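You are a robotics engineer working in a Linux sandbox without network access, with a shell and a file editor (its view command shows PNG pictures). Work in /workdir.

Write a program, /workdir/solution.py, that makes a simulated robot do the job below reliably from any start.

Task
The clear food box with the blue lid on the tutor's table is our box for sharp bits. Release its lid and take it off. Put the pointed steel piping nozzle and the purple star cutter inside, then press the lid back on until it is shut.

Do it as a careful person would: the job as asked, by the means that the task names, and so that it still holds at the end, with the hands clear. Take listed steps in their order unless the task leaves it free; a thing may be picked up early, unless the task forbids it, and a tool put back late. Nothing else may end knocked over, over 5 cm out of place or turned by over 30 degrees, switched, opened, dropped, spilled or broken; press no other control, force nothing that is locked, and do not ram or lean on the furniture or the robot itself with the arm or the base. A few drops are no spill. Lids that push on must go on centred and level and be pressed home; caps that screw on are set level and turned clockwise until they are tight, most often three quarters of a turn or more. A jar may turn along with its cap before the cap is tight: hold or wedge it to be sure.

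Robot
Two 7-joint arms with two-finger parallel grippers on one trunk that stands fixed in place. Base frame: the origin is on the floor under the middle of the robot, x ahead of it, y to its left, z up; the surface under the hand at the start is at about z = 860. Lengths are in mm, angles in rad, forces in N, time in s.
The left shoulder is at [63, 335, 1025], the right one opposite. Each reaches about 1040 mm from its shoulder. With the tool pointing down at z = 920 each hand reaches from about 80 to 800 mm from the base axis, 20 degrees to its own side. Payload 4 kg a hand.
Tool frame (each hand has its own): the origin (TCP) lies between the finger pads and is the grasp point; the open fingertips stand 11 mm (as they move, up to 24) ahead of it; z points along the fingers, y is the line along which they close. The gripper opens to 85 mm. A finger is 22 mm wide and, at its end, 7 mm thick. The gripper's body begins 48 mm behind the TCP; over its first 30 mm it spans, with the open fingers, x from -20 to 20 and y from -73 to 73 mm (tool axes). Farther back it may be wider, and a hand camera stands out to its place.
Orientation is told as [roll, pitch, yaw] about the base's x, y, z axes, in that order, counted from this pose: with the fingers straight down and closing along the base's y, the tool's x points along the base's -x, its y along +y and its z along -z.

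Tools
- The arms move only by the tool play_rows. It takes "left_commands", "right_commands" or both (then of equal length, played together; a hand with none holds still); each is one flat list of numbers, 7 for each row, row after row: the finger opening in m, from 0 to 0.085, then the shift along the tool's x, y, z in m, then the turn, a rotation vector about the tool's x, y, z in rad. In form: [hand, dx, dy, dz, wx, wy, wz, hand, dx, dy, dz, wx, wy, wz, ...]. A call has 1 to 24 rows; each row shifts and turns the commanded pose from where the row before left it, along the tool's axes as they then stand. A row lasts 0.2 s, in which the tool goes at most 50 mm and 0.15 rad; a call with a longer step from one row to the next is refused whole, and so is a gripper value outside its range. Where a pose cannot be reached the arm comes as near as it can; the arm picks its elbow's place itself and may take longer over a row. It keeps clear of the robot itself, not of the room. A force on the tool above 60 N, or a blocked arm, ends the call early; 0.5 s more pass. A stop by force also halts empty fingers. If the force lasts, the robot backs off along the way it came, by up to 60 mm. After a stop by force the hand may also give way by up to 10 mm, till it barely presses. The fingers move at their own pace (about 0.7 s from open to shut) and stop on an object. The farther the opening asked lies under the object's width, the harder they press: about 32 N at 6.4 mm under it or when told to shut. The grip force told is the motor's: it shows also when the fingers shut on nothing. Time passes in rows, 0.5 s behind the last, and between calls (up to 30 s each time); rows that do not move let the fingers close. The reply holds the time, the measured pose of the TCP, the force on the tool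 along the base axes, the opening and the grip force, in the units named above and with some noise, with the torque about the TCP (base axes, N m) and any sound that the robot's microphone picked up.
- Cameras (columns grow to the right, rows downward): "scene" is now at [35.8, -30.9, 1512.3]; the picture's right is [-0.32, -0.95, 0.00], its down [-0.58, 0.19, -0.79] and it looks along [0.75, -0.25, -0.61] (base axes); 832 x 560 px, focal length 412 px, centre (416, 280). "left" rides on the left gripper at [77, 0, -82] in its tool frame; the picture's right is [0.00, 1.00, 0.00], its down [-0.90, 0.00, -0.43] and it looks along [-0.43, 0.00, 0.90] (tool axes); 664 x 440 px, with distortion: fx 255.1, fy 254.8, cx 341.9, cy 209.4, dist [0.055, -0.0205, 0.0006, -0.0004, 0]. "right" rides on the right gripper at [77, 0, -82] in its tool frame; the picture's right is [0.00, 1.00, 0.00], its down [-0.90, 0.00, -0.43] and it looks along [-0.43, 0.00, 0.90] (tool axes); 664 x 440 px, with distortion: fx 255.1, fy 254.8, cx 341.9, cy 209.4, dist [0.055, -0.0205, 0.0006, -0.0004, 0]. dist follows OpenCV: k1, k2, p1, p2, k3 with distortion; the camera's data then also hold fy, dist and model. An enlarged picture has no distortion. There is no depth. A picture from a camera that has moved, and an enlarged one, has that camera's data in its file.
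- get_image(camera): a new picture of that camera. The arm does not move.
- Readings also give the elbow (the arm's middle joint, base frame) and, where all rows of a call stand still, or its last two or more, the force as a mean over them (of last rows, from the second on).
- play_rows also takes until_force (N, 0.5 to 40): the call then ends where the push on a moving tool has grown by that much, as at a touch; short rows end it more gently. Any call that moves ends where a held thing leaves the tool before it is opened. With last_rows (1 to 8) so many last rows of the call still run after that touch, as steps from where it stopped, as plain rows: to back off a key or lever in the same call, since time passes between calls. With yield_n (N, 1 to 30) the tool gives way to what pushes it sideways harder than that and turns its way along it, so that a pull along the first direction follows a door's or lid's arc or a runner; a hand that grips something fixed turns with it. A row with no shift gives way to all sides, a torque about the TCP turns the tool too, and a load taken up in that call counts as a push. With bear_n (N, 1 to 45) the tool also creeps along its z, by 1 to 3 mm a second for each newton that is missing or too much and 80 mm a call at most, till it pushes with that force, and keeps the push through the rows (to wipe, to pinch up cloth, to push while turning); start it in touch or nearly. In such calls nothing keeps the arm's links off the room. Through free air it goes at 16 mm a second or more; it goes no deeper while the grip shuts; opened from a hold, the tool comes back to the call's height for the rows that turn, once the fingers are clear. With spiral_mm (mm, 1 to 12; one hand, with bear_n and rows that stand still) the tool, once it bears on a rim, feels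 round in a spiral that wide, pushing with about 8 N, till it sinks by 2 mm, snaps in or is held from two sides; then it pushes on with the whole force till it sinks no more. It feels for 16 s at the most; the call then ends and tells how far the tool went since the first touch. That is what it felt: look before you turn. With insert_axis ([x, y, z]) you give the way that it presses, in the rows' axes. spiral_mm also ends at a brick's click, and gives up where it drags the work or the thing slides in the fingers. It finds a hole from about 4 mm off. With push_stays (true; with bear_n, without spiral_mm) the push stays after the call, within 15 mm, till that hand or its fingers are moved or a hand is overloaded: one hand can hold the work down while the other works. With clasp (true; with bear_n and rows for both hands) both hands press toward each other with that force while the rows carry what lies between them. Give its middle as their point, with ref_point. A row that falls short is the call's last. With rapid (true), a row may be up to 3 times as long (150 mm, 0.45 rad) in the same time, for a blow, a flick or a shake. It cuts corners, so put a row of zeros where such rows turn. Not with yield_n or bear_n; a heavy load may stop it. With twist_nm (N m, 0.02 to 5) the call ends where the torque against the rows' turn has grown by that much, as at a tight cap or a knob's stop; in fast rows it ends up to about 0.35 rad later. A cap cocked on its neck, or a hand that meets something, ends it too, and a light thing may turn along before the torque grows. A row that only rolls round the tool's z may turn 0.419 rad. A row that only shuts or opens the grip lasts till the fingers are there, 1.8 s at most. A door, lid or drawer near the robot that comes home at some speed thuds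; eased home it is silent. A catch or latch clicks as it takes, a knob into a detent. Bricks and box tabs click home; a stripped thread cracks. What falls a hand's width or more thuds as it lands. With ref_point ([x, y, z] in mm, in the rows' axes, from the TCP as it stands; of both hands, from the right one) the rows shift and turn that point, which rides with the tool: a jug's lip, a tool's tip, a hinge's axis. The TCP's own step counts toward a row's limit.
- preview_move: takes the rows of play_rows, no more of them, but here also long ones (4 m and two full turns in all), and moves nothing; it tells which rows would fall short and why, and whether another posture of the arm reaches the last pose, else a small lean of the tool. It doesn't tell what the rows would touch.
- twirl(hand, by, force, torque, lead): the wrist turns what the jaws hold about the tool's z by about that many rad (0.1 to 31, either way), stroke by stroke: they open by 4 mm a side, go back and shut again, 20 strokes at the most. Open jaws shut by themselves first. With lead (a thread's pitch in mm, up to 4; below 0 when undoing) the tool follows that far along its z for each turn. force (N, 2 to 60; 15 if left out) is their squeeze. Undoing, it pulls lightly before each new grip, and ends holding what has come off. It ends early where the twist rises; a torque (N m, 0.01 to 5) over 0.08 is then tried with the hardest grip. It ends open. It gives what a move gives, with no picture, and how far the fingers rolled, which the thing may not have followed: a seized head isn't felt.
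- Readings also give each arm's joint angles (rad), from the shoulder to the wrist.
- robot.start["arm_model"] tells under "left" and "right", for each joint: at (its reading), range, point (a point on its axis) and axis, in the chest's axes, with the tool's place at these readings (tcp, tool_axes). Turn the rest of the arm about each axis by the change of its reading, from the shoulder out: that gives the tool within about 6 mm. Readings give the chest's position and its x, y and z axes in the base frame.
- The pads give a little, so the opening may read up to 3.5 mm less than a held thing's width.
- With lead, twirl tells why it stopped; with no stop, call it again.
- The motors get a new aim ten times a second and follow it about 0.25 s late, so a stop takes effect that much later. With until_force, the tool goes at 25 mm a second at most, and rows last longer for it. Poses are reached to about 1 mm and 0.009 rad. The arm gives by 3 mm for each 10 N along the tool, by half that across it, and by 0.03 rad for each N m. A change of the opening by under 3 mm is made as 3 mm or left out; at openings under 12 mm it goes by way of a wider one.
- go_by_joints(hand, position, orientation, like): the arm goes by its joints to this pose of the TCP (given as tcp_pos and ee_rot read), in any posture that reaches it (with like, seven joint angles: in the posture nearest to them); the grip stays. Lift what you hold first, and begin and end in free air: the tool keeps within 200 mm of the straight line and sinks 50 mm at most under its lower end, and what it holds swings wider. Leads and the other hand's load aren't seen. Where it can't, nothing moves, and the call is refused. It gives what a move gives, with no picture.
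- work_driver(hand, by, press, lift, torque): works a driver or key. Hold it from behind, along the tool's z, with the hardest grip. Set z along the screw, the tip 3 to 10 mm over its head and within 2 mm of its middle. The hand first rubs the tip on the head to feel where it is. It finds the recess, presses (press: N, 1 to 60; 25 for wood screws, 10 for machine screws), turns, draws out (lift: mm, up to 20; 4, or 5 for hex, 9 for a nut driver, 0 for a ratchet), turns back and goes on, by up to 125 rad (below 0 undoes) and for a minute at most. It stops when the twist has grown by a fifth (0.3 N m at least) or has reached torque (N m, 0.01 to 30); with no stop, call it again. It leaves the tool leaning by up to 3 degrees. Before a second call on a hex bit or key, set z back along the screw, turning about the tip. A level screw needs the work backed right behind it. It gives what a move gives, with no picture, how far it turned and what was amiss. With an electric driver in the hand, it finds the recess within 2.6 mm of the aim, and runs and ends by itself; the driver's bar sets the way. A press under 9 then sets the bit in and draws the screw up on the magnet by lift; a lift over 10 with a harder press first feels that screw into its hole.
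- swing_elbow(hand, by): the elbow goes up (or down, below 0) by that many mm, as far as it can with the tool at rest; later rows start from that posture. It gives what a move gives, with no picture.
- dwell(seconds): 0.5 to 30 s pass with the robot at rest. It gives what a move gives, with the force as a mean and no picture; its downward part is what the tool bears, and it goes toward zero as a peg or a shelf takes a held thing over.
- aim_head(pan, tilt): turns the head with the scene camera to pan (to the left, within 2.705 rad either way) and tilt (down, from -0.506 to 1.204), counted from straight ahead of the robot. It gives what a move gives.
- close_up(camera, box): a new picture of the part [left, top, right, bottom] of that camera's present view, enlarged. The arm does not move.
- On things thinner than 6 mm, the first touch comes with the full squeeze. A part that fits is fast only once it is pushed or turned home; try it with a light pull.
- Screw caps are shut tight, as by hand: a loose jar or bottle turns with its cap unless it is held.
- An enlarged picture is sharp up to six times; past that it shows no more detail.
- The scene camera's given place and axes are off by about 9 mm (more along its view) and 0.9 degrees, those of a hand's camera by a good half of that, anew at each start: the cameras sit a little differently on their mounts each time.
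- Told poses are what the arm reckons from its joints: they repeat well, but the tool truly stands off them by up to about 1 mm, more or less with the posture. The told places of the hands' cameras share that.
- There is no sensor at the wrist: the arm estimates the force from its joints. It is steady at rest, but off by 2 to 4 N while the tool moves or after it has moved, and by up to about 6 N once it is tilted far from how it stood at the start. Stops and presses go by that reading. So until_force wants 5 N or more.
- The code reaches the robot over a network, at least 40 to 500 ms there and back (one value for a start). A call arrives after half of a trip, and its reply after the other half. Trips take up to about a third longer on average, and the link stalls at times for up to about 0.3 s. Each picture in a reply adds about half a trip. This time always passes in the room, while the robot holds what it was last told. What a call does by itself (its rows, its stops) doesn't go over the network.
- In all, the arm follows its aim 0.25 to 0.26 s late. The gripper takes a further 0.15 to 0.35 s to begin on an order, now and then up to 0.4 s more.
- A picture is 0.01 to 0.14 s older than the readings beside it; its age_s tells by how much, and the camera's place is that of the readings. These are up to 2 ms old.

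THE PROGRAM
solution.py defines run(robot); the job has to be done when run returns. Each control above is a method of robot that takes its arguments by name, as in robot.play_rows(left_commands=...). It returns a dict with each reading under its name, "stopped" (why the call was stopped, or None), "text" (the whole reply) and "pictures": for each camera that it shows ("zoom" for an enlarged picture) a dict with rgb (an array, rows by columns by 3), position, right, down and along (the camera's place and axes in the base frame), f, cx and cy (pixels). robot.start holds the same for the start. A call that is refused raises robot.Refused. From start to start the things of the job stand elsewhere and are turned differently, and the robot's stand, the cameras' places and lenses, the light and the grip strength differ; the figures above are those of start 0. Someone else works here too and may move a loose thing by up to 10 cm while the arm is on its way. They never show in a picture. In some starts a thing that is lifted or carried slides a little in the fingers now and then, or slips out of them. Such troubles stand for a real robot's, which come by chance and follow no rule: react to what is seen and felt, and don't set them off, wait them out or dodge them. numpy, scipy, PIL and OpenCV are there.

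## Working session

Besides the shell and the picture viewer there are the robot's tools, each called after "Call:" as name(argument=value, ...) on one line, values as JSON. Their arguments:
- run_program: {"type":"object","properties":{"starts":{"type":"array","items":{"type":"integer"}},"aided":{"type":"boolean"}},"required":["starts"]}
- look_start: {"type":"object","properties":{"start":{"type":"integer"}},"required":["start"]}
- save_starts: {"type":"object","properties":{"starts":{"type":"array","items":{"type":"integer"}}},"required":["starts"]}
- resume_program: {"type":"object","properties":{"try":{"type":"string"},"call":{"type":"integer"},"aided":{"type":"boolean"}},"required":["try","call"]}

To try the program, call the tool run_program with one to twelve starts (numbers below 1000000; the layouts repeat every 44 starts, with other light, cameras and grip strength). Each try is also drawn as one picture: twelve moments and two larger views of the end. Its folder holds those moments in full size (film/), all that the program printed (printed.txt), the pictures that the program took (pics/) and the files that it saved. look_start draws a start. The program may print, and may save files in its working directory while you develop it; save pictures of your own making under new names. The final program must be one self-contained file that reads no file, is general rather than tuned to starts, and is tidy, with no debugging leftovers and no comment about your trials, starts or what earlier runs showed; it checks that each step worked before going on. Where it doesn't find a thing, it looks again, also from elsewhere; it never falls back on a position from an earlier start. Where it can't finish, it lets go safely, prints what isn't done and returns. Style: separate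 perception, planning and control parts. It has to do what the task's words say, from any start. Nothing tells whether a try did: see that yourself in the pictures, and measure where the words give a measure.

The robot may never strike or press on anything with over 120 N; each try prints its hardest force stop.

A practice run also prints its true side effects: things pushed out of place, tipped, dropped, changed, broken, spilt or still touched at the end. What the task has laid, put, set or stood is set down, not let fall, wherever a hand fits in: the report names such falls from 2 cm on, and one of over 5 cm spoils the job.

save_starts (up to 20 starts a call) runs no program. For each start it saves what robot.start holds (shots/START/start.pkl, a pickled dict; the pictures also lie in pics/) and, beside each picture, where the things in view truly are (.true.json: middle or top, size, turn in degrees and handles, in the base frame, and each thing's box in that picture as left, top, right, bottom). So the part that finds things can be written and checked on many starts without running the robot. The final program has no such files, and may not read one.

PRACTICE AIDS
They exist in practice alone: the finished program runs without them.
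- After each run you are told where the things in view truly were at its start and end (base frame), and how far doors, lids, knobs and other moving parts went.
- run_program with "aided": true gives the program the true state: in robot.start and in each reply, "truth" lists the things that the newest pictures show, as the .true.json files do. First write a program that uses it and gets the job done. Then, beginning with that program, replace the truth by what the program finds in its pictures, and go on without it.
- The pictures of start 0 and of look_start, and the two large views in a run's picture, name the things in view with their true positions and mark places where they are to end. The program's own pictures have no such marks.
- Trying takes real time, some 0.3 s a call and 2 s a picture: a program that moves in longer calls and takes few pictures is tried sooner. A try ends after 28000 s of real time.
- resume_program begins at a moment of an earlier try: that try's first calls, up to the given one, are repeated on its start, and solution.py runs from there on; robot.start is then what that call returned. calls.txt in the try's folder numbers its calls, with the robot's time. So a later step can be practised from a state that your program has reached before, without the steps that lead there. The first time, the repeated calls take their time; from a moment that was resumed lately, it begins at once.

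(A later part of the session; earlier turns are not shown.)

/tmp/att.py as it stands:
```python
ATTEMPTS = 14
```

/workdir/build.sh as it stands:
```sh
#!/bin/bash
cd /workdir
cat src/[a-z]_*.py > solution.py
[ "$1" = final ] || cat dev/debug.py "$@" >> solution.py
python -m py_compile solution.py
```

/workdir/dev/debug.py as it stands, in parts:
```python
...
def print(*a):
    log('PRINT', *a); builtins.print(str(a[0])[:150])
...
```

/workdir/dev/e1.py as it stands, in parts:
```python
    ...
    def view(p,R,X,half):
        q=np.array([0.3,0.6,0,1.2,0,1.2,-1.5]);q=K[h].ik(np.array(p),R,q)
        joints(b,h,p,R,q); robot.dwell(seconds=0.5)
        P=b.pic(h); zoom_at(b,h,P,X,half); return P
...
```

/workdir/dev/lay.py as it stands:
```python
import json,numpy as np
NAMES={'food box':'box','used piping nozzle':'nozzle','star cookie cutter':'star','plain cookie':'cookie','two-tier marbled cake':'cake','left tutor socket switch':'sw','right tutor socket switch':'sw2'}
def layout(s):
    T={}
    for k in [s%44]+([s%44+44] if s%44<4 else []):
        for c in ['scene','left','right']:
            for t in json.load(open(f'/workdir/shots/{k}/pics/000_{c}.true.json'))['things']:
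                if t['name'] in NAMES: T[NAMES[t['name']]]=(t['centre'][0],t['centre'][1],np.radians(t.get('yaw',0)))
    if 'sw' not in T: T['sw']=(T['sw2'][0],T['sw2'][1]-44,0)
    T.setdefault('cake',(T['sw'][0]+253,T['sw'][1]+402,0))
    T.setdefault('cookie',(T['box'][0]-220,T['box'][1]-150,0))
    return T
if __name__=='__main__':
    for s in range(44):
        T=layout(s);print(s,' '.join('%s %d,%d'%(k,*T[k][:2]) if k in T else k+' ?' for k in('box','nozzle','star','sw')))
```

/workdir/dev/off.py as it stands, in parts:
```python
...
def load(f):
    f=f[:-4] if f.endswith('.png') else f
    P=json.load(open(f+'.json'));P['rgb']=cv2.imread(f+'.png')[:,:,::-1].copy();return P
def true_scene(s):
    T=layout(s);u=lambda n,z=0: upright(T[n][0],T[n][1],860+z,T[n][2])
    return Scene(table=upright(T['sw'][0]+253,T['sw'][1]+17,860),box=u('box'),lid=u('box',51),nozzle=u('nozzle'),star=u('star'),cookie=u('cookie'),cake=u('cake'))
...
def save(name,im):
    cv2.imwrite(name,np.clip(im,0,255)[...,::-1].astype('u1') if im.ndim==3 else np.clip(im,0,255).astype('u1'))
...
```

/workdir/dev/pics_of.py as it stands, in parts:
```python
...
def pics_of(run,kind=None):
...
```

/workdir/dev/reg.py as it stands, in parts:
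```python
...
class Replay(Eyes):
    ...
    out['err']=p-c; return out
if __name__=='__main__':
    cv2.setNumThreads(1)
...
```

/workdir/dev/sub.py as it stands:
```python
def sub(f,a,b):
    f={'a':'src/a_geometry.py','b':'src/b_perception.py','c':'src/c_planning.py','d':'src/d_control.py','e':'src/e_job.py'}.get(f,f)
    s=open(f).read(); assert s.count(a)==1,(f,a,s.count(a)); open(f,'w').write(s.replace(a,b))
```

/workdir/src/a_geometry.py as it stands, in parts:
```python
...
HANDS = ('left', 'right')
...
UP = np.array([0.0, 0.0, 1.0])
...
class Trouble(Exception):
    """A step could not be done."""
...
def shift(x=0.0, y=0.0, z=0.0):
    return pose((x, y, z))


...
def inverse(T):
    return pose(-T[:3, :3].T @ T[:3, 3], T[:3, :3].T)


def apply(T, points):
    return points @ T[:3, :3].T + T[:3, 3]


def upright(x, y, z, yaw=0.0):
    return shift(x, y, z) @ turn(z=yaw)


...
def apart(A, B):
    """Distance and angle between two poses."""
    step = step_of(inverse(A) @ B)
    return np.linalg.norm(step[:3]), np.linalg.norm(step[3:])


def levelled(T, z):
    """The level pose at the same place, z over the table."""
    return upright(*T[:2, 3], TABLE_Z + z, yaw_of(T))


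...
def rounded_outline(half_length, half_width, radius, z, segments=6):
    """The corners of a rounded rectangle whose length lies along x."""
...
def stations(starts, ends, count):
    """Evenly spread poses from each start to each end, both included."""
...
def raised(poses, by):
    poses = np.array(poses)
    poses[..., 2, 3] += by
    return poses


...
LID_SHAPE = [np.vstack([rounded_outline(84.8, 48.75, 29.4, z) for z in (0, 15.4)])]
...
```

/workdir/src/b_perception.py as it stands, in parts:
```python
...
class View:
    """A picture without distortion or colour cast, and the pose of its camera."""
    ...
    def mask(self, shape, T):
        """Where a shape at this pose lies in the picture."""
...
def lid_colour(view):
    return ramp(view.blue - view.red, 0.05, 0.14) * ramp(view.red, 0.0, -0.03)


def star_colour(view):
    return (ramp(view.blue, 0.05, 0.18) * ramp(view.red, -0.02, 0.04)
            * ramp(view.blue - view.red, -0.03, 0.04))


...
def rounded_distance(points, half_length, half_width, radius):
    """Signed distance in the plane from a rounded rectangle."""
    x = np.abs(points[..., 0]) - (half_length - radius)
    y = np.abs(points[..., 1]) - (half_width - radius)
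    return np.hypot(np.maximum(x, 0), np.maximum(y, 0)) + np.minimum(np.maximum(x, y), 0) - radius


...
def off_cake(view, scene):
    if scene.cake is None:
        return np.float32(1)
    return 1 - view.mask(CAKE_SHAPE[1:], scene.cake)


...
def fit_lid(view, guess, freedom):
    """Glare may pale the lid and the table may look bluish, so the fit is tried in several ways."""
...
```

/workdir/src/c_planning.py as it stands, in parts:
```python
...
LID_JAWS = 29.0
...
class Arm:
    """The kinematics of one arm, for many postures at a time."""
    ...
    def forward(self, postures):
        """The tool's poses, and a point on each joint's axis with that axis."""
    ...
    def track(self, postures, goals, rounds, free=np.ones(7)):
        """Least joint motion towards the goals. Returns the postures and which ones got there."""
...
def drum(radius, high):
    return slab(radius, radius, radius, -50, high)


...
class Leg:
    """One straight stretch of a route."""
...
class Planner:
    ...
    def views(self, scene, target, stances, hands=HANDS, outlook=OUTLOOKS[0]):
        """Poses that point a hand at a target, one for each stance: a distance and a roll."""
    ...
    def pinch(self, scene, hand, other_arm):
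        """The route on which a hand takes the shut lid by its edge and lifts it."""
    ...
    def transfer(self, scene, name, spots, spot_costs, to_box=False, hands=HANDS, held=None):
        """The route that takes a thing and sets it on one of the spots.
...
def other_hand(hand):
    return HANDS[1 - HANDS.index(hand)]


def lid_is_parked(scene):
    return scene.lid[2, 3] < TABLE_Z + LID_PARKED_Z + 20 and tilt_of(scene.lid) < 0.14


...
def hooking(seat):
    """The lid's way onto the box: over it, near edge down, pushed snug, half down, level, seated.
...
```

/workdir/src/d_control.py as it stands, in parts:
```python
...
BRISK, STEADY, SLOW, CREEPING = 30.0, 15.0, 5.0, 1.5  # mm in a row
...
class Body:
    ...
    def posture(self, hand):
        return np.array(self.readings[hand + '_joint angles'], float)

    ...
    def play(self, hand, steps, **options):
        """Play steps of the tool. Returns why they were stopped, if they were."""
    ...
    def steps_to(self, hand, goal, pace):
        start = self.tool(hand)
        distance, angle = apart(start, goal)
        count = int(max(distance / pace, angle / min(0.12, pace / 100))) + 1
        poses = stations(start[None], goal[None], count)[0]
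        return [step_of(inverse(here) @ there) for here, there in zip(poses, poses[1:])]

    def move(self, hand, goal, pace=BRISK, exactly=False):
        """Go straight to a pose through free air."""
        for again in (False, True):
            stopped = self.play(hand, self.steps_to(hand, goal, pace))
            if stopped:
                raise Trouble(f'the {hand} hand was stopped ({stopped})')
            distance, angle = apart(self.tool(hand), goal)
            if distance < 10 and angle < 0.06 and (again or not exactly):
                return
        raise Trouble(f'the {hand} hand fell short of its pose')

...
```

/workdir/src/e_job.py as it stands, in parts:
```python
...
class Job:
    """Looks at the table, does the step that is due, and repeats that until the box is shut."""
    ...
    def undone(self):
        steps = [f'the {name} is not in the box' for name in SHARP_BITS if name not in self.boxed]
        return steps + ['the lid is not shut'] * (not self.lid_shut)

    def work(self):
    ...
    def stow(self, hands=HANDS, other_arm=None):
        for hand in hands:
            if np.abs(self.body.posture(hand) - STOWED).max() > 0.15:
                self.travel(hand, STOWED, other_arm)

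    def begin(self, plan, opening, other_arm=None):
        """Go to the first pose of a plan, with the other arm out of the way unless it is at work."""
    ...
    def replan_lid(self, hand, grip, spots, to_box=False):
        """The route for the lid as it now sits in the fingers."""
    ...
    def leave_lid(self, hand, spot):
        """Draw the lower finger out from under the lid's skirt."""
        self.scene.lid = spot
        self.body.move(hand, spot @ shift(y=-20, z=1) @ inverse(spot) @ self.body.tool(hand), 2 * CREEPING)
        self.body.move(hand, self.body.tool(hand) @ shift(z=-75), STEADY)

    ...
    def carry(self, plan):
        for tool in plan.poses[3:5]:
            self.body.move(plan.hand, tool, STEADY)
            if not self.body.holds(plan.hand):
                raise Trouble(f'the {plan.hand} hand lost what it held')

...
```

```bash
cd /workdir; cat > /tmp/e3.py <<'EOF'
from sub import sub
# cake margin only sideways; a thing rises straight from where it stands
sub('c', "[drum(122, 20), drum(102, 190), drum(70, 265)], 14)", "[drum(132, 13), drum(112, 195), drum(80, 270)], 4)")
sub('c', """                     Leg(grips.width, ('table', *from_box), 2, True)]
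""", """                     Leg(grips.width, ('table', *from_box), 2)]
""")
sub('c', """            places[:, :, 0] = hooking(spots)[0][:, None] @ grips.ways[:, 2]
""", """            places[:, :, :2] = hooking(spots)[:2].swapaxes(0, 1)[:, None] @ grips.ways[:, 2:3]
""")
sub('c', "@ shift(x=10.3, z=-18.3)", "@ shift(x=10.3, z=-18.3)")
# lid fits weighed by the blue they cover
sub('b', """        rough = max((fit_lid(view, guess, freedom) for guess in guesses), key=lambda fit: fit.support).pose
""", """        blue = lid_colour(view) * off_cake(view, self.scene) + 0.05
        rough = max((fit_lid(view, guess, freedom) for guess in guesses),
                    key=lambda fit: fit.support * (blue * view.mask(LID_SHAPE, fit.pose)).sum()).pose
""")
sub('d', """        last = None
        while self.play(hand, self.steps_to(hand, goal, pace), until_force=force):
            if last is not None and apart(last, self.tool(hand))[0] < 2:
                return True
""", """        last = None
        while stopped := self.play(hand, self.steps_to(hand, goal, pace), until_force=force):
            if 'blocked' in stopped or last is not None and apart(last, self.tool(hand))[0] < 2:
                return True
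""")
sub('e', """        body.move(lifter, pinch.poses[1], STEADY, exactly=True)
        body.move(lifter, pinch.poses[2], SLOW)
        lid = self.pop_lid(lifter, pinch.grip)
""", """        self.pinch_lid(pinch)
        lid = self.pop_lid(lifter, pinch.grip)
""")
sub('e', '''    def pop_lid(self, hand, grip):
        """Pinch the lid's edge and pull it up little by little until it pops. Returns where it rests."""
        body = self.body
        body.sounds.clear()
        body.grip(hand, 21, 4)
''', '''    def pinch_lid(self, plan):
        """Pinch the edge of the lid on the box; deeper in if the lower finger misses the skirt."""
        body, hand, inwards = self.body, plan.hand, (plan.poses[2] @ inverse(plan.grip))[:3, 1]
        body.sounds.clear()
        for deeper in (1, 4):
            beside, pinching = shift(*(deeper * inwards)) @ plan.poses[1:3]
            body.move(hand, beside, STEADY, exactly=True)
            body.move(hand, pinching, SLOW)
            body.jaws(hand, 0)
            if abs(body.gap(hand) - 21) < 4:
                return
            body.jaws(hand, 40)
        raise Trouble('the fingers miss the edge of the lid')

    def pop_lid(self, hand, grip):
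        """Pull the pinched edge up little by little until the lid pops. Returns where it rests."""
        body = self.body
''')
sub('e', '''    def replan_lid(self, hand, grip, spots, to_box=False):
        """The route for the lid as it now sits in the fingers."""
        held = self.lid_in_hand(hand, grip)
        self.scene.lid = self.body.tool(hand) @ inverse(held)
        plan = self.planner.transfer(self.scene, 'lid', *spots(self.scene, 'lid'), to_box, [hand], held)
        if plan is None:
            raise Trouble('there is no free route for the lid')
        return plan

    def lay_lid_down(self, hand, grip):
        body, plan = self.body, self.replan_lid(hand, grip, spots_on_table)
        self.carry(plan)
''', '''    def lid_route(self, hand, held, to_box=False):
        """The route to the table or the box for the lid as it sits in the fingers, or None."""
        self.scene.lid = self.body.tool(hand) @ inverse(held)
        spots = (spots_in_box if to_box else spots_on_table)(self.scene, 'lid')
        return self.planner.transfer(self.scene, 'lid', *spots, to_box, [hand], held)

    def lay_lid_down(self, hand, grip):
        """Set the lid down level; if it hangs too far for that, with its far edge first."""
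        body, plan = self.body, self.lid_route(hand, self.lid_in_hand(hand, grip))
        if plan is None:
            body.move(hand, raised(body.tool(hand), 30), STEADY)
            plan = self.lid_route(hand, grip)
            if plan is None:
                raise Trouble('there is no free route for the lid')
            plan.poses[3:5] = raised(plan.poses[3:5], 30)
        self.carry(plan)
''')
sub('e', '''    def hook_lid(self, hand, grip):
        """Carry the lid to the box and lower its near edge in front of the rim."""
        body, plan = self.body, self.replan_lid(hand, grip, spots_in_box, True)
        self.carry(plan)
        held = self.lid_in_hand(hand, plan.grip)
        for aside in (0, 2.5, -2.5):
            seat = plan.spot @ shift(x=aside)
            over, hooked = hooking(seat)[:2] @ held
            body.move(hand, raised(over, -10), SLOW, exactly=True)
            if not body.feel(hand, hooked) or apart(body.tool(hand), hooked)[0] < 3:
                self.seat_lid(hand, seat, held)
                return
            body.move(hand, raised(body.tool(hand), 10), SLOW)
        self.lay_lid_down(hand, held)
        raise Trouble('the lid does not go over the rim')
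''', '''    def bring_lid(self, hand, grip):
        """Carry the lid over the box, by a new route whenever it slides in the fingers.

        Returns the last plan with the grip as it now is, or None if there is no route.
        """
        held = self.lid_in_hand(hand, grip)
        for _ in range(3):
            plan = self.lid_route(hand, held, to_box=True)
            if plan is None:
                break
            self.carry(plan)
            held = self.lid_in_hand(hand, held)
            if apart(held, plan.grip)[1] < 0.06:
                return replace(plan, grip=held)
        return None

    def hook_lid(self, plan):
        """Lower the lid's near edge in front of the rim and seat it. Returns whether it went down."""
        body, hand = self.body, plan.hand
        for aside in (0, 2.5, -2.5):
            seat = plan.spot @ shift(x=aside)
            over, hooked = hooking(seat)[:2] @ plan.grip
            body.move(hand, raised(over, -10), SLOW, exactly=True)
            if not body.feel(hand, hooked) or apart(body.tool(hand), hooked)[0] < 3:
                self.seat_lid(hand, seat, plan.grip)
                return True
            body.move(hand, raised(body.tool(hand), 10), SLOW)
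        return False
''')
sub('e', """        self.hook_lid(plan.hand, plan.grip)
""", """        brought = self.bring_lid(plan.hand, plan.grip)
        if not (brought and self.hook_lid(brought)):
            self.lay_lid_down(plan.hand, plan.grip)
            raise Trouble('the lid has not gone onto the box')
""")
EOF
./py /tmp/e3.py; python --version
cat > dev/jobsim.py <<'EOF'
"""jobsim.py first count: the job's logic and planning on random layouts, with ideal motion and sight"""
from off import *
import multiprocessing as mp, io, contextlib, traceback
class FakeBody(Body):
    def __init__(s,st):
        s.openings=dict.fromkeys(HANDS,85.0); s.gaps=dict(s.openings); s.sounds=[]; s.arms={h:Arm(st,h) for h in HANDS}
        s.q={h:np.array(st[h+'_joint angles']) for h in HANDS}; s.width=21
    def call(s,*a,**k): pass
    def tool(s,h): return s.arms[h].forward(s.q[h][None])[0][0]
    def posture(s,h): return s.q[h].copy()
    def gap(s,h): return s.gaps[h]
    def move(s,h,goal,pace=0,exactly=False):
        q=s.q[h][None]
        for g in stations(s.tool(h)[None],goal[None],6)[0][1:]: q,ok=s.arms[h].track(q,g[None],5)
        s.q[h]=q[0]
        if s.gaps[h]==21: s.sounds.append('pop')
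        if not ok[0] or (q[0]<s.arms[h].range[:,0]).any() or (q[0]>s.arms[h].range[:,1]).any(): raise Trouble('fell short')
    def feel(s,h,goal,pace=0,force=0): s.move(h,goal); return s.gaps[h]==0
    def jaws(s,h,o,step=None): s.gaps[h]=o or (21 if s.openings[h]==40 else 0); s.openings[h]=o
    def grip(s,h,w,l): s.openings[h]=0; s.gaps[h]=w
    def swing(s,h,tool,q): s.q[h]=q.copy()
    def press(s,h,f): s.sounds.append('snap')
class FakeEyes:
    def look(s,c): return c
def free(S,name,T,gap=25):
    R=dict(box=None,lid=None,nozzle=12,star=27,cookie=35,cake=122)
    def pts(n,T): return apply(T,rounded_outline(85,49,29,0) if R[n] is None else rounded_outline(*[R[n]]*3,0))
    def dist(n,T,p): return rounded_distance(apply(inverse(T),p),*((85,49,29) if R[n] is None else [R[n]]*3))
    p=pts(name,T); l=apply(inverse(S.table),p)
    if l[:,0].min()<-195 or l[:,0].max()>296 or np.abs(l[:,1]).max()>502: return False
    for n in R:
        o=getattr(S,n)
        if n==name or o is None or {n,name}=={'box','lid'} and S.lid[2,3]>900: continue
        if min(dist(n,o,p).min(),dist(name,T,pts(n,o)).min())<gap: return False
    return True
def random_scene(r):
    T=true_scene(int(r.integers(44)))
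    if r.random()<0.3: return T
    for n,lo,hi in (('nozzle',(-140,-290),(265,235)),('star',(-170,-476),(270,-60))):
        while True:
            P=upright(*(T.table[:2,3]+r.uniform(lo,hi)),860,r.uniform(0,6.3))
            if free(T,n,P,20) and P[0,3]<850 and np.hypot(P[0,3],P[1,3])<890: break
        setattr(T,n,P)
    return T
class Sim(Job):
    def __init__(s,seed):
        s.r=r=np.random.default_rng(seed); st=pickle.load(open('/workdir/shots/%d/start.pkl'%(seed%44),'rb'))
        class R: start=st
        Job.__init__(s,R); s.body=FakeBody(st); s.eyes=FakeEyes(); s.planner.posture_of=s.body.posture
        vars(s.scene).update(vars(random_scene(r))); s.first=replace(s.scene); s.notes=[]
        s.mover=r.choice(['nozzle','star','box','box','lid','shut','shut'])
    def shove(s,name):
        S=s.scene; T=getattr(S,name)
        for _ in range(200):
            a=s.r.uniform(0,6.3); d=s.r.uniform(50,100); D=shift(d*np.cos(a),d*np.sin(a))
            inside=[n for n in s.boxed if name=='box']
            if free(replace(S,**dict.fromkeys(inside)),name,D@T) and np.hypot(*(D@T)[:2,3])<870: break
        else: return
        for n in [name]+inside+['lid']*(name=='box' and S.lid[2,3]>900): setattr(S,n,D@getattr(S,n))
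        s.notes.append('[%s moved %s]'%(name,D[:2,3].round())); s.mover=None
    def measure_cameras(s,outlook):
        for h in HANDS:
            p=s.planner.views(s.scene,s.scene.lid[:3,3]+10*UP,[(150,-1.1),(150,1.1),(75,1.1),(75,-1.1)],[h],outlook)
            for t in s.begin(p,85).poses[:4]: s.body.move(h,t)
        s.to_measure=[]; s.stow()
    def survey(s,names=()): pass
    def locate(s,name,view):
        if s.mover=='shut' and name=='lid' and s.lid_shut and s.body.gaps[other_hand(view)]!=77: s.shove('box')
        elif s.mover==name and not s.lid_shut and (name!='lid' or lid_is_parked(s.scene)) and name not in s.boxed and (name!='box' or s.r.random()<0.4): s.shove(name)
        return True
    def lid_in_hand(s,h,g): return g
    def seat_lid(s,hand,seat,held):
        for T in hooking(seat)[2:]@held: s.body.move(hand,T)
        s.scene.box=levelled(seat@shift(y=8),0); s.body.jaws(hand,LID_JAWS); s.leave_lid(hand,seat@shift(y=8))
for _n in 'set_aside park_lid shift_box'.split():
    if hasattr(Job,_n):
        def _g(s,*a,_n=_n,**k): s.notes.append(_n+str([x for x in a if isinstance(x,str)] or '')); return getattr(Job,_n)(s,*a,**k)
        setattr(Sim,_n,_g)
ATTEMPTS=12
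def one(seed):
    t=time.time(); j=Sim(seed); out=io.StringIO()
    with contextlib.redirect_stdout(out):
        try: j.work()
        except Exception: print(traceback.format_exc())
    S=j.first; rel=lambda T:(T[:2,3]).round().astype(int).tolist()
    return seed,not j.undone(),'table %s box %s nozzle %s star %s'%tuple(map(rel,(S.table,S.box,S.nozzle,S.star))),j.notes,list(dict.fromkeys(out.getvalue().split('\n')))[:-1],j.undone(),round(time.time()-t)
if __name__=='__main__':
    seeds=range(int(sys.argv[1]),int(sys.argv[1])+int(sys.argv[2])) if sys.argv[1]!='-' else list(map(int,sys.argv[2:]))
    with mp.Pool(2) as P:
        for r in P.imap(one,seeds): print(*r,flush=True)
EOF
export OMP_NUM_THREADS=1 OPENBLAS_NUM_THREADS=1; timeout 500 ./py dev/jobsim.py 0 16 | cut -c1-330
```

```text
Python 3.13.15
0 True table [525, 50] box [630, 26] nozzle [778, 82] star [786, -131] ['[lid moved [49. 13.]]'] [] [] 10
1 False table [575, 50] box [628, -20] nozzle [493, 258] star [647, -415] [] ['Traceback (most recent call last):', '  File "/workdir/dev/jobsim.py", line 83, in one', '    try: j.work()', '         ~~~~~~^^', '  File "/workdir/src/e_job.py", line 36, in work', '    self.next_step()', '    ~~~~~~~~~~~~~~^^', '  File "/workdir/sr
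2 True table [525, 100] box [762, 30] nozzle [493, 332] star [594, -349] ['[star moved [20. 49.]]'] [] [] 7
3 True table [525, 0] box [630, -267] nozzle [467, -25] star [668, -420] ['[nozzle moved [ 26. -75.]]'] [] [] 14
4 False table [525, 100] box [630, -139] nozzle [780, -148] star [521, -42] [] ['Traceback (most recent call last):', '  File "/workdir/dev/jobsim.py", line 83, in one', '    try: j.work()', '         ~~~~~~^^', '  File "/workdir/src/e_job.py", line 36, in work', '    self.next_step()', '    ~~~~~~~~~~~~~~^^', '  File "/workdir/
5 False table [525, 150] box [630, 21] nozzle [540, 74] star [376, 90] [] ['Traceback (most recent call last):', '  File "/workdir/dev/jobsim.py", line 83, in one', '    try: j.work()', '         ~~~~~~^^', '  File "/workdir/src/e_job.py", line 36, in work', '    self.next_step()', '    ~~~~~~~~~~~~~~^^', '  File "/workdir/src/e
6 False table [575, 100] box [680, -155] nozzle [584, 7] star [704, -325] [] ['Traceback (most recent call last):', '  File "/workdir/dev/jobsim.py", line 83, in one', '    try: j.work()', '         ~~~~~~^^', '  File "/workdir/src/e_job.py", line 36, in work', '    self.next_step()', '    ~~~~~~~~~~~~~~^^', '  File "/workdir/sr
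7 True table [575, 100] box [680, 88] nozzle [749, -72] star [789, -374] ['[lid moved [ 22. -70.]]'] [] [] 8
8 False table [525, 100] box [630, -139] nozzle [514, 224] star [527, -194] [] ['Traceback (most recent call last):', '  File "/workdir/dev/jobsim.py", line 83, in one', '    try: j.work()', '         ~~~~~~^^', '  File "/workdir/src/e_job.py", line 36, in work', '    self.next_step()', '    ~~~~~~~~~~~~~~^^', '  File "/workdir/
9 False table [525, 0] box [691, -70] nozzle [643, 198] star [746, -251] [] ['Traceback (most recent call last):', '  File "/workdir/dev/jobsim.py", line 83, in one', '    try: j.work()', '         ~~~~~~^^', '  File "/workdir/src/e_job.py", line 36, in work', '    self.next_step()', '    ~~~~~~~~~~~~~~^^', '  File "/workdir/src
10 False table [575, 100] box [645, 30] nozzle [446, 123] star [537, -281] [] ['Traceback (most recent call last):', '  File "/workdir/dev/jobsim.py", line 83, in one', '    try: j.work()', '         ~~~~~~^^', '  File "/workdir/src/e_job.py", line 36, in work', '    self.next_step()', '    ~~~~~~~~~~~~~~^^', '  File "/workdir/s
11 True table [575, 50] box [711, -20] nozzle [679, -225] star [822, -167] ['[nozzle moved [-83.  -7.]]'] [] [] 9
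12 True table [525, 50] box [590, -20] nozzle [462, -146] star [749, -69] ['[star moved [-53. -15.]]'] [] [] 15
13 False table [525, 0] box [630, -165] nozzle [713, -153] star [771, -221] [] ['Traceback (most recent call last):', '  File "/workdir/dev/jobsim.py", line 83, in one', '    try: j.work()', '         ~~~~~~^^', '  File "/workdir/src/e_job.py", line 36, in work', '    self.next_step()', '    ~~~~~~~~~~~~~~^^', '  File "/workdir/
14 False table [525, 50] box [630, 28] nozzle [670, 212] star [596, -109] [] ['Traceback (most recent call last):', '  File "/workdir/dev/jobsim.py", line 83, in one', '    try: j.work()', '         ~~~~~~^^', '  File "/workdir/src/e_job.py", line 36, in work', '    self.next_step()', '    ~~~~~~~~~~~~~~^^', '  File "/workdir/sr
15 False table [525, 50] box [630, -80] nozzle [524, -216] star [419, -127] ['[lid moved [-95.  26.]]', 'park_lid', 'park_lid', 'park_lid', 'park_lid', 'park_lid', 'park_lid', 'park_lid', 'park_lid', 'park_lid', 'park_lid', 'park_lid', 'park_lid', 'park_lid', 'park_lid', 'park_lid', 'park_lid', 'park_lid', 'park_lid', 'park_lid'
```

```bash
cd /workdir; export OMP_NUM_THREADS=1 OPENBLAS_NUM_THREADS=1; timeout 500 ./py dev/jobsim.py - 1 | tail -c 500; sed -i 's/print(traceback.format_exc())/print(traceback.format_exc().replace("\\n"," ")[-400:])/' dev/jobsim.py
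```

```text
                                                                                                                                     ~~~~~~~^^^^^^', '  File "/workdir/dev/jobsim.py", line 59, in shove', "    for n in [name]+inside+['lid']*(name=='box' and S.lid[2,3]>900): setattr(S,n,D@getattr(S,n))", '                           ~~~~~~~^^~~~~~~~~~~~~~~~~~~~~~~~~~~~~~~~', "TypeError: can't multiply sequence by non-int of type 'numpy.bool'"] ['the star is not in the box', 'the lid is not shut'] 8
```

```bash
cd /workdir; sed -i "s/\['lid'\]\*(name=='box' and S.lid\[2,3\]>900)/['lid']*bool(name=='box' and S.lid[2,3]>900)/" dev/jobsim.py; sed -i "s/return seed,not j.undone(),\(.*\),j.notes,/return seed,not j.undone(),\1,list(dict.fromkeys(j.notes)),/" dev/jobsim.py; sed -i 's/^PYTHONPATH/OMP_NUM_THREADS=1 OPENBLAS_NUM_THREADS=1 PYTHONPATH/' py; (./py dev/jobsim.py 0 200 > /tmp/sim1.txt 2>&1 &); ./build.sh /tmp/att.py
```

```text
(no output)
```

Call:
run_program(starts=[34,36,43], aided=true)

```text
start 34: the program ran to its end; ended at 351 s after 196 calls; force stops 0; side effects: none; picture: runs/038_start34/film.png
truly, at the start (base frame, mm): food box middle [645.0, 30.0, 890.0], turned 90.0 degrees; used piping nozzle middle [446.0, 123.0, 881.0], turned 88.0 degrees; star cookie cutter middle [537.0, -281.0, 870.0], turned -45.0 degrees; right tutor socket switch middle [322.0, 127.0, 931.0], turned to -7.0 degrees (shut -7.0, open 7.0); left tutor socket switch middle [322.0, 83.0, 931.0], turned to -7.0 degrees (shut -7.0, open 7.0); plain cookie middle [425.0, -120.0, 864.0], turned 90.0 degrees; lid middle [645.0, 30.0, 919.0], turned 90.0 degrees; two-tier marbled cake middle [575.0, 485.0, 991.0], turned 90.0 degrees
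truly, at the end (base frame, mm): food box middle [654.0, 32.0, 890.0], turned 90.0 degrees; used piping nozzle middle [654.0, 84.0, 885.0], turned 99.0 degrees; star cookie cutter middle [656.0, 21.0, 874.0], turned -72.0 degrees; two-tier marbled cake middle [575.0, 485.0, 991.0], turned 90.0 degrees
truly, parts that move: right tutor socket switch turns from -7 (shut) to 7 (open) degrees: -7 at the start, -7 to -7 on the way, -7 at the end; left tutor socket switch turns from -7 (shut) to 7 (open) degrees: -7 at the start, -7 to -7 on the way, -7 at the end
Done: both sharp bits are in the shut box.

start 36: the program ran to its end; ended at 350 s after 224 calls; force stops 0; side effects: none; picture: runs/038_start36/film.png
truly, at the start (base frame, mm): food box middle [762.0, 30.0, 890.0], turned 90.0 degrees; used piping nozzle middle [493.0, 332.0, 881.0], turned -79.0 degrees; star cookie cutter middle [594.0, -349.0, 870.0], turned -73.0 degrees; right tutor socket switch middle [272.0, 127.0, 931.0], turned to -7.0 degrees (shut -7.0, open 7.0); plain cookie middle [542.0, -120.0, 864.0], turned 90.0 degrees; left tutor socket switch middle [272.0, 83.0, 931.0], turned to -7.0 degrees (shut -7.0, open 7.0); lid middle [762.0, 30.0, 919.0], turned 90.0 degrees; two-tier marbled cake middle [525.0, 485.0, 991.0], turned 90.0 degrees
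truly, at the end (base frame, mm): food box middle [762.0, 32.0, 890.0], turned 89.0 degrees; used piping nozzle middle [762.0, 78.0, 885.0], turned -160.0 degrees; star cookie cutter middle [594.0, -349.0, 870.0], turned -73.0 degrees; plain cookie middle [542.0, -120.0, 864.0], turned 90.0 degrees; two-tier marbled cake middle [525.0, 485.0, 991.0], turned 90.0 degrees; lid middle [595.0, 65.0, 878.0], turned 110.0 degrees
truly, parts that move: right tutor socket switch turns from -7 (shut) to 7 (open) degrees: -7 at the start, -7 to -7 on the way, -7 at the end; left tutor socket switch turns from -7 (shut) to 7 (open) degrees: -7 at the start, -7 to -7 on the way, -7 at the end; tutor mixer head turns from 0 (shut) to 45 (open) degrees: -0 at the start, -0 to -0 on the way, -0 at the end
Trouble: the right hand does not see the star.
Trouble: the right hand does not see the star.
Trouble: the right hand does not see the star.
Trouble: the right hand does not see the star.
Trouble: the right hand does not see the star.
Trouble: the right hand does not see the star.
Trouble: the right hand does not see the star.
Trouble: the right hand does not see the star.
Trouble: the right hand does not see the star.
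Trouble: the right hand does not see the star.
Trouble: the right hand does not see the star.
Trouble: the right hand does not see the star.
Not done: the star is not in the box, the lid is not shut.

start 43: the program ran to its end; ended at 410 s after 227 calls; force stops 0; side effects: none; picture: runs/038_start43/film.png
truly, at the start (base frame, mm): food box middle [818.0, -70.0, 890.0], turned 90.0 degrees; used piping nozzle middle [790.0, 92.0, 881.0], turned 83.0 degrees; star cookie cutter middle [821.0, -268.0, 870.0], turned -132.0 degrees; left tutor socket switch middle [322.0, -17.0, 931.0], turned to -7.0 degrees (shut -7.0, open 7.0); right tutor socket switch middle [322.0, 27.0, 931.0], turned to -7.0 degrees (shut -7.0, open 7.0); plain cookie middle [598.0, -220.0, 864.0], turned 90.0 degrees; two-tier marbled cake middle [575.0, 385.0, 991.0], turned 90.0 degrees
truly, at the end (base frame, mm): food box middle [831.0, -66.0, 890.0], turned 96.0 degrees; used piping nozzle middle [842.0, -20.0, 885.0], turned 86.0 degrees; star cookie cutter middle [827.0, -80.0, 874.0], turned -130.0 degrees; two-tier marbled cake middle [575.0, 385.0, 991.0], turned 90.0 degrees
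truly, parts that move: left tutor socket switch turns from -7 (shut) to 7 (open) degrees: -7 at the start, -7 to -7 on the way, -7 at the end; right tutor socket switch turns from -7 (shut) to 7 (open) degrees: -7 at the start, -7 to -7 on the way, -7 at the end
Trouble: the right fingers shut to 72 mm instead of 77.
Done: both sharp bits are in the shut box.
```

```bash
cd /workdir; grep -v 'go_b' runs/038_start36/log.txt | awk '/put_in star/{f=1} f' | head -14 | cut -c1-170; ./lg 038_start43 | awk '/open_box/{f=1} f' | head -48; cat > /tmp/t.py <<'EOF'
from off import *
from pics_of import *
from reg import Replay
L=[x for x in pics_of('runs/038_start36','star') if x[0]['camera']=='right']
m,w,z=L[0]; e=Replay(m,z); v=View(m['camera'],load(w),m['mount'],e.scene.table)
print(len(z))
ims=[v.rgb]+[q.rgb for q in e.zooms[:1]]
top=np.hstack(ims); 
low=np.hstack([np.repeat(255*star_colour(q)[...,None],3,2) for q in [v]+e.zooms[:1]])
save('/tmp/o.png',np.vstack([top,low]))
EOF
./py /tmp/t.py
```

```text
 201.6 >> put_in star #121
 207.1    #122 play r 1  [358.3, -579.6, 1221.2] [-0.002, 0.139, 2.444] F [0.7, 0.0, -0.2] M [-0.15, 0.06, 0.21] gap 70.3  
 210.8  -  plan right cost 6.6 (767.3 15.9 871.0 y-175.0 t0.0) [0.18, 0.34, 0.0, 1.72, 0.34, 0.87, -1.02] [0.18, 0.34, 0.0, 1.72, 0.34, 0.87, -1.02]
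 210.8       fit star []
 210.8  =  star right False  truth ([594.0, -349.0, 870.0], -73.0, 0, 211)
 210.8 PRINT Trouble: the right hand does not see the star.
 210.8 >> let_go #125
 214.9 >> survey #126
 214.9       fit lid [1.0, 1.0, 1.0]
 214.9  =  lid scene (595.0 66.7 870.0 y-70.6 t0.0)  truth ([595.0, 65.0, 878.0], 110.0, 0, 211)
 214.9       fit box [0.49, 0.49, 0.44]
 214.9  =  box scene (762.9 32.0 860.0 y88.1 t0.0)  truth ([762.0, 32.0, 890.0], 89.0, 0, 215)
 214.9       fit star [0.85, 0.28]
 214.9  =  star scene (592.4 -348.1 860.0 y-1.2 t0.0)  truth ([594.0, -349.0, 870.0], -73.0, 0, 215)
  75.0 >> open_box #41
  84.5  -  plan right cost 2.7 (829.9 -72.8 860.0 y78.9 t0.0) [-0.2, 1.22, -0.0, 0.52, -1.06, 1.49, 1.72] [-0.2, 1.22, 0.0, 0.53, -1.06, 1.48, 1.73]
  84.5  =  lid right (819.9 -71.0 911.0 y89.5 t0.0)  truth ([818.0, -70.0, 919.0], 90.0, 0, 84)
  87.2    #45 play r 4  [804.9, -186.7, 914.6] [0.0, 1.046, -1.779] F [0.6, 2.3, 0.5] gap 85.3  
  87.2  =  lid right (820.0 -70.5 911.0 y89.5 t0.0)  truth ([818.0, -70.0, 919.0], 90.0, 0, 87)
  89.4    #48 play r 1  [806.1, -185.8, 915.5] [-0.003, 1.052, -1.78] F [1.0, 2.6, -0.2] gap 85.3  
  90.3    #49 play r 1  [805.0, -185.6, 915.7] [-0.004, 1.054, -1.782] F [1.3, 2.5, -0.3] gap 85.3  
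  93.9    #50 play r 14  [817.3, -129.5, 882.2] [0.014, 1.046, -1.765] F [1.8, 0.8, -1.1] gap 85.3  
  95.8    #51 play r 1  [817.5, -130.0, 883.1] [0.009, 1.047, -1.77] F [2.3, 0.7, 1.2] gap 74.1  
  97.4    #52 play l 1  [357.5, 579.0, 1221.3] [-0.002, 0.143, -2.442] F [-0.3, -0.2, -0.4] gap 40.0  
 104.7  -  plan left cost 0.7 None [0.54, 0.83, -0.5, 1.4, 1.62, 0.92, -0.27] [0.55, 0.83, -0.48, 1.4, 1.61, 0.92, -0.28]
 104.7  =  lid left (815.9 -65.4 911.0 y95.1 t0.0)  truth ([819.0, -65.0, 919.0], 95.0, 0, 105)
 107.4    #57 play l 3  [722.5, -74.3, 954.6] [-0.965, 0.0, 1.655] F [1.1, -0.2, 0.5] gap 40.0  
 109.1    #58 play l 1  [721.4, -74.6, 955.4] [-0.974, 0.0, 1.663] F [0.4, -0.5, 0.5] gap 40.0  
 111.8    #59 play l 10  [758.2, -69.9, 929.8] [-0.975, 0.0, 1.663] F [0.6, 0.1, 1.5] gap 40.0  
 113.1    #60 play l 1  [755.0, -73.3, 937.6] [-0.976, 0.005, 1.656] F [-5.4, 0.8, 8.0] gap 0.0  
 114.6    #61 play l 1  [758.5, -70.0, 929.7] [-0.969, 0.003, 1.656] F [-0.3, 0.0, 3.3] gap 40.0  
 115.9    #62 play l 3  [724.4, -73.7, 955.6] [-0.971, -0.003, 1.663] F [0.9, -1.1, 2.4] gap 40.0  
 116.9    #63 play l 1  [724.2, -74.2, 954.9] [-0.971, -0.003, 1.663] F [1.1, -1.4, 1.6] gap 40.0  
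 119.6    #64 play l 10  [762.4, -70.0, 930.0] [-0.969, 0.004, 1.658] F [-0.7, -0.3, 1.4] gap 40.0  
 121.1    #65 play l 1  [762.0, -70.1, 930.1] [-0.967, 0.003, 1.658] F [-1.8, 0.0, 1.3] gap 20.3  ['heard: pop']
 122.9    #66 play r 1  [817.7, -129.7, 883.0] [0.014, 1.047, -1.768] F [1.5, 0.6, -1.0] gap 85.3  
 124.8    #67 play l 6  [758.0, -70.3, 930.2] [-1.24, 0.0, 1.66] F [1.0, -0.1, 0.6] gap 20.3  
 125.9    #68 play l 2  [750.2, -71.5, 931.8] [-1.24, 0.0, 1.66] F [1.3, -0.4, 2.6] gap 20.3  
 127.9    #69 play r 1  [817.4, -130.2, 883.2] [0.014, 1.049, -1.77] F [0.6, 0.0, 1.6] gap 71.5  
 127.9 PRINT Trouble: the right fingers shut to 72 mm instead of 77.
 127.9 >> let_go #69
 129.6    #70 play l 24 {'until_force': 5.0} [750.5, -71.4, 922.4] [-1.249, -0.006, 1.66] F [0.2, 1.0, 2.3] gap 20.8 STOP stopped in row 5 (left hand): the force on the t
 131.0    #71 play l 24 {'until_force': 5.0} [749.5, -70.9, 920.8] [-1.248, 0.005, 1.66] F [0.7, 0.5, 2.1] gap 20.3 STOP stopped in row 3 (left hand): the force on the to
 132.3    #72 play l 1  [749.5, -70.9, 920.7] [-1.239, 0.005, 1.66] F [1.0, 0.3, 0.8] gap 28.3  
 135.6    #73 play l 13  [689.0, -76.9, 941.9] [-1.241, 0.005, 1.66] F [1.3, 0.3, 1.8] gap 28.3  
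 136.9    #74 play l 3  [688.7, -76.1, 972.3] [-1.239, 0.005, 1.66] F [0.2, -0.1, 1.3] gap 28.3  
 138.2    #75 play r 24 {'until_force': 5.0} [817.4, -130.5, 883.2] [0.012, 1.047, -1.77] F [1.5, -0.2, -0.3] gap 71.2 STOP stopped in row 3 (right hand): the force on th
 139.5    #76 play r 24 {'until_force': 5.0} [817.4, -130.5, 883.1] [0.012, 1.047, -1.77] F [2.2, -0.4, -0.1] gap 70.7 STOP stopped in row 3 (right hand): the force on th
 141.3    #77 play r 1  [817.4, -130.5, 883.2] [0.012, 1.047, -1.77] F [2.1, 0.0, -0.6] gap 78.8  
 144.9    #78 play r 14  [805.5, -185.4, 915.5] [0.012, 1.047, -1.77] F [1.2, 1.7, 0.2] gap 78.8  
 146.0    #79 play r 2  [805.0, -185.0, 945.0] [0.012, 1.046, -1.769] F [1.2, -0.7, 0.4] gap 78.8  
 159.4 >> survey #82
 159.4  =  lid scene (809.0 -64.5 917.5 y95.0 t7.6)  truth ([809.0, -63.0, 925.0], 96.0, 11, 153)
 159.4  =  nozzle scene (793.4 90.2 860.0 y0.0 t0.0)  truth ([790.0, 92.0, 881.0], 83.0, 0, 159)
 159.4  =  star scene (825.4 -269.4 860.0 y11.6 t0.0)  truth ([821.0, -268.0, 870.0], -132.0, 0, 159)
 159.4 >> park_lid #86
 159.4 >> take_lid #86
 165.2    #87 play r 1  [358.3, -579.4, 1221.2] [-0.003, 0.142, 2.438] F [1.5, 0.8, 0.7] gap 29.1  
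 173.4  -  plan right cost 3.6 (515.1 -4.9 870.0 y34.9 t0.0) [0.96, 0.64, 0.5, 2.01, -0.58, -0.49, 1.62] [0.98, 0.64, 0.52, 2.01, -0.58, -0.48, 1.62]
 173.4  =  lid right (811.7 -63.1 916.2 y95.9 t9.2)  truth ([809.0, -63.0, 925.0], 96.0, 11, 173)
 176.6    #92 play r 6  [731.2, -70.6, 925.0] [1.133, 0.0, -1.461] F [0.0, 1.5, -1.8] gap 29.1  
 176.6  =  lid right (814.1 -64.4 916.0 y95.3 t10.4)  truth ([809.0, -63.0, 925.0], 96.0, 11, 177)
1Traceback (most recent call last):
  File "/tmp/t.py", line 8, in <module>
    top=np.hstack(ims);
    return _nx.concatenate(arrs, 1, dtype=dtype, casting=casting)
           ~~~~~~~~~~~~~~~^^^^^^^^^^^^^^^^^^^^^^^^^^^^^^^^^^^^^^^
ValueError: all the input array dimensions except for the concatenation axis must match exactly, but along dimension 0, the array at index 0 has size 440 and the array at index 1 has size 441
```

View /tmp/o.png

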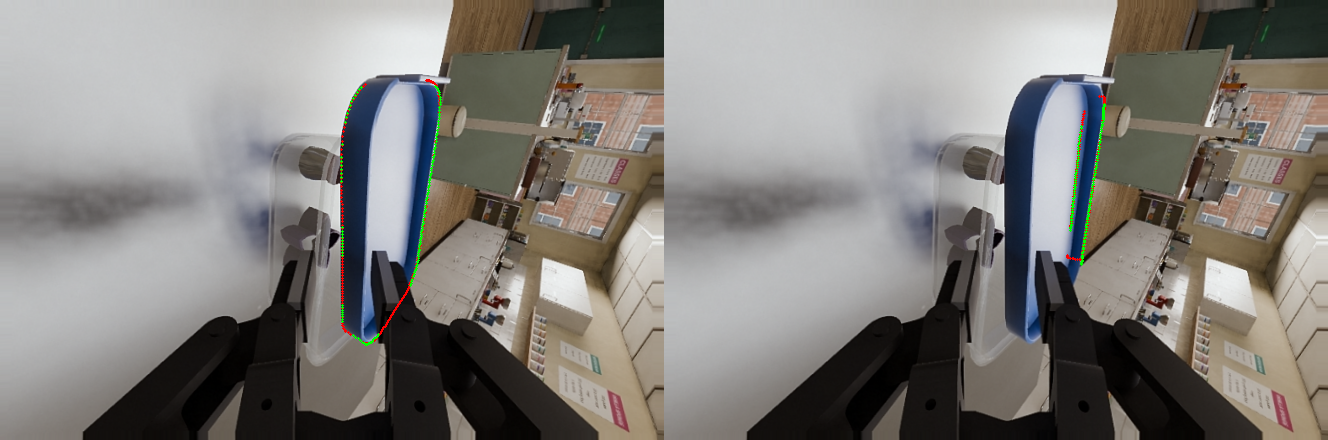

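```bash
cd /workdir; sed -i 's/\[q.rgb for q/[q.rgb[:440,:664] for q/; s/255\*star_colour(q)\[...,None\]/255*star_colour(q)[:440,:664,None]/' /tmp/t.py; ./py /tmp/t.py
```

```text
1
```

View /tmp/o.png

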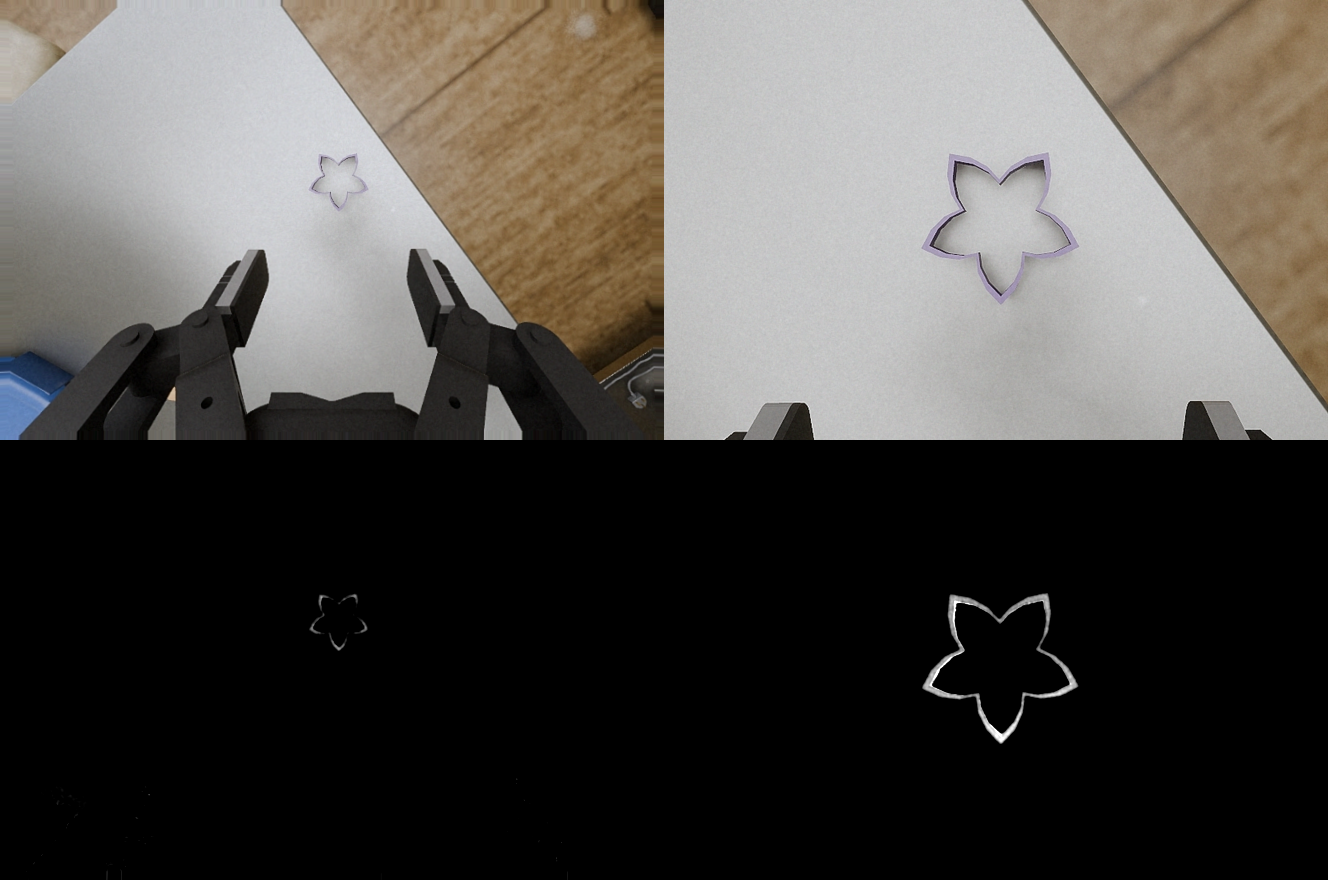

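```bash
cd /workdir; wc -l /tmp/sim1.txt; grep -c True /tmp/sim1.txt; grep False /tmp/sim1.txt | cut -c1-260; echo; grep True /tmp/sim1.txt | grep Trouble | cut -c1-260
```

```text
58 /tmp/sim1.txt
50
1 False table [575, 50] box [628, -20] nozzle [493, 258] star [647, -415] ['[box moved [-54.  16.]]', 'park_lid'] [] ['the lid is not shut'] 42
14 False table [525, 50] box [630, 28] nozzle [670, 212] star [596, -109] ['[box moved [-77.  15.]]', 'park_lid'] [] ['the lid is not shut'] 62
15 False table [525, 50] box [630, -80] nozzle [524, -216] star [419, -127] ['[lid moved [-95.  26.]]', 'park_lid'] ['Trouble: no hand has a free route.'] ['the lid is not shut'] 48
26 False table [525, 50] box [630, 26] nozzle [778, 82] star [786, -131] ['[box moved [-78. -25.]]', 'park_lid'] [] ['the lid is not shut'] 85
27 False table [575, 0] box [680, -15] nozzle [755, -285] star [534, -84] ['[lid moved [38. 85.]]', 'park_lid'] ['Trouble: no hand has a free route.'] ['the lid is not shut'] 10
45 False table [525, 50] box [630, -80] nozzle [694, 186] star [535, -147] ['[lid moved [-96. -19.]]', 'park_lid'] ['Trouble: no hand has a free route.'] ['the lid is not shut'] 16
46 False table [525, 100] box [578, 30] nozzle [670, 297] star [355, -286] ['[box moved [-12.  80.]]'] ['Trouble: no hand has a free route.', 'Trouble: the hands cannot get at the box.'] ['the nozzle is not in the box', 'the star is not in the box'] 16
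50 False table [575, 100] box [645, 30] nozzle [657, 321] star [690, -349] ['[box moved [-52.  36.]]'] ['Trouble: no hand has a free route.', 'Trouble: the hands cannot get at the box.'] ['the nozzle is not in the box', 'the star is not in the box'] 16

5 True table [525, 150] box [630, 21] nozzle [540, 74] star [376, 90] ['[box moved [ 7. 71.]]', "set_aside['nozzle']"] ['Trouble: no hand has a free route.'] [] 20
35 True table [525, 0] box [630, -243] nozzle [764, 207] star [712, -100] ['[box moved [67. -8.]]'] ['Trouble: there is no free route for the nozzle.', 'Trouble: there is no free way for the left arm.'] [] 15
47 True table [525, 0] box [630, -243] nozzle [515, -185] star [581, -401] ['[box moved [28. 76.]]', "set_aside['nozzle']"] ['Trouble: no hand has a free route.'] [] 20
```

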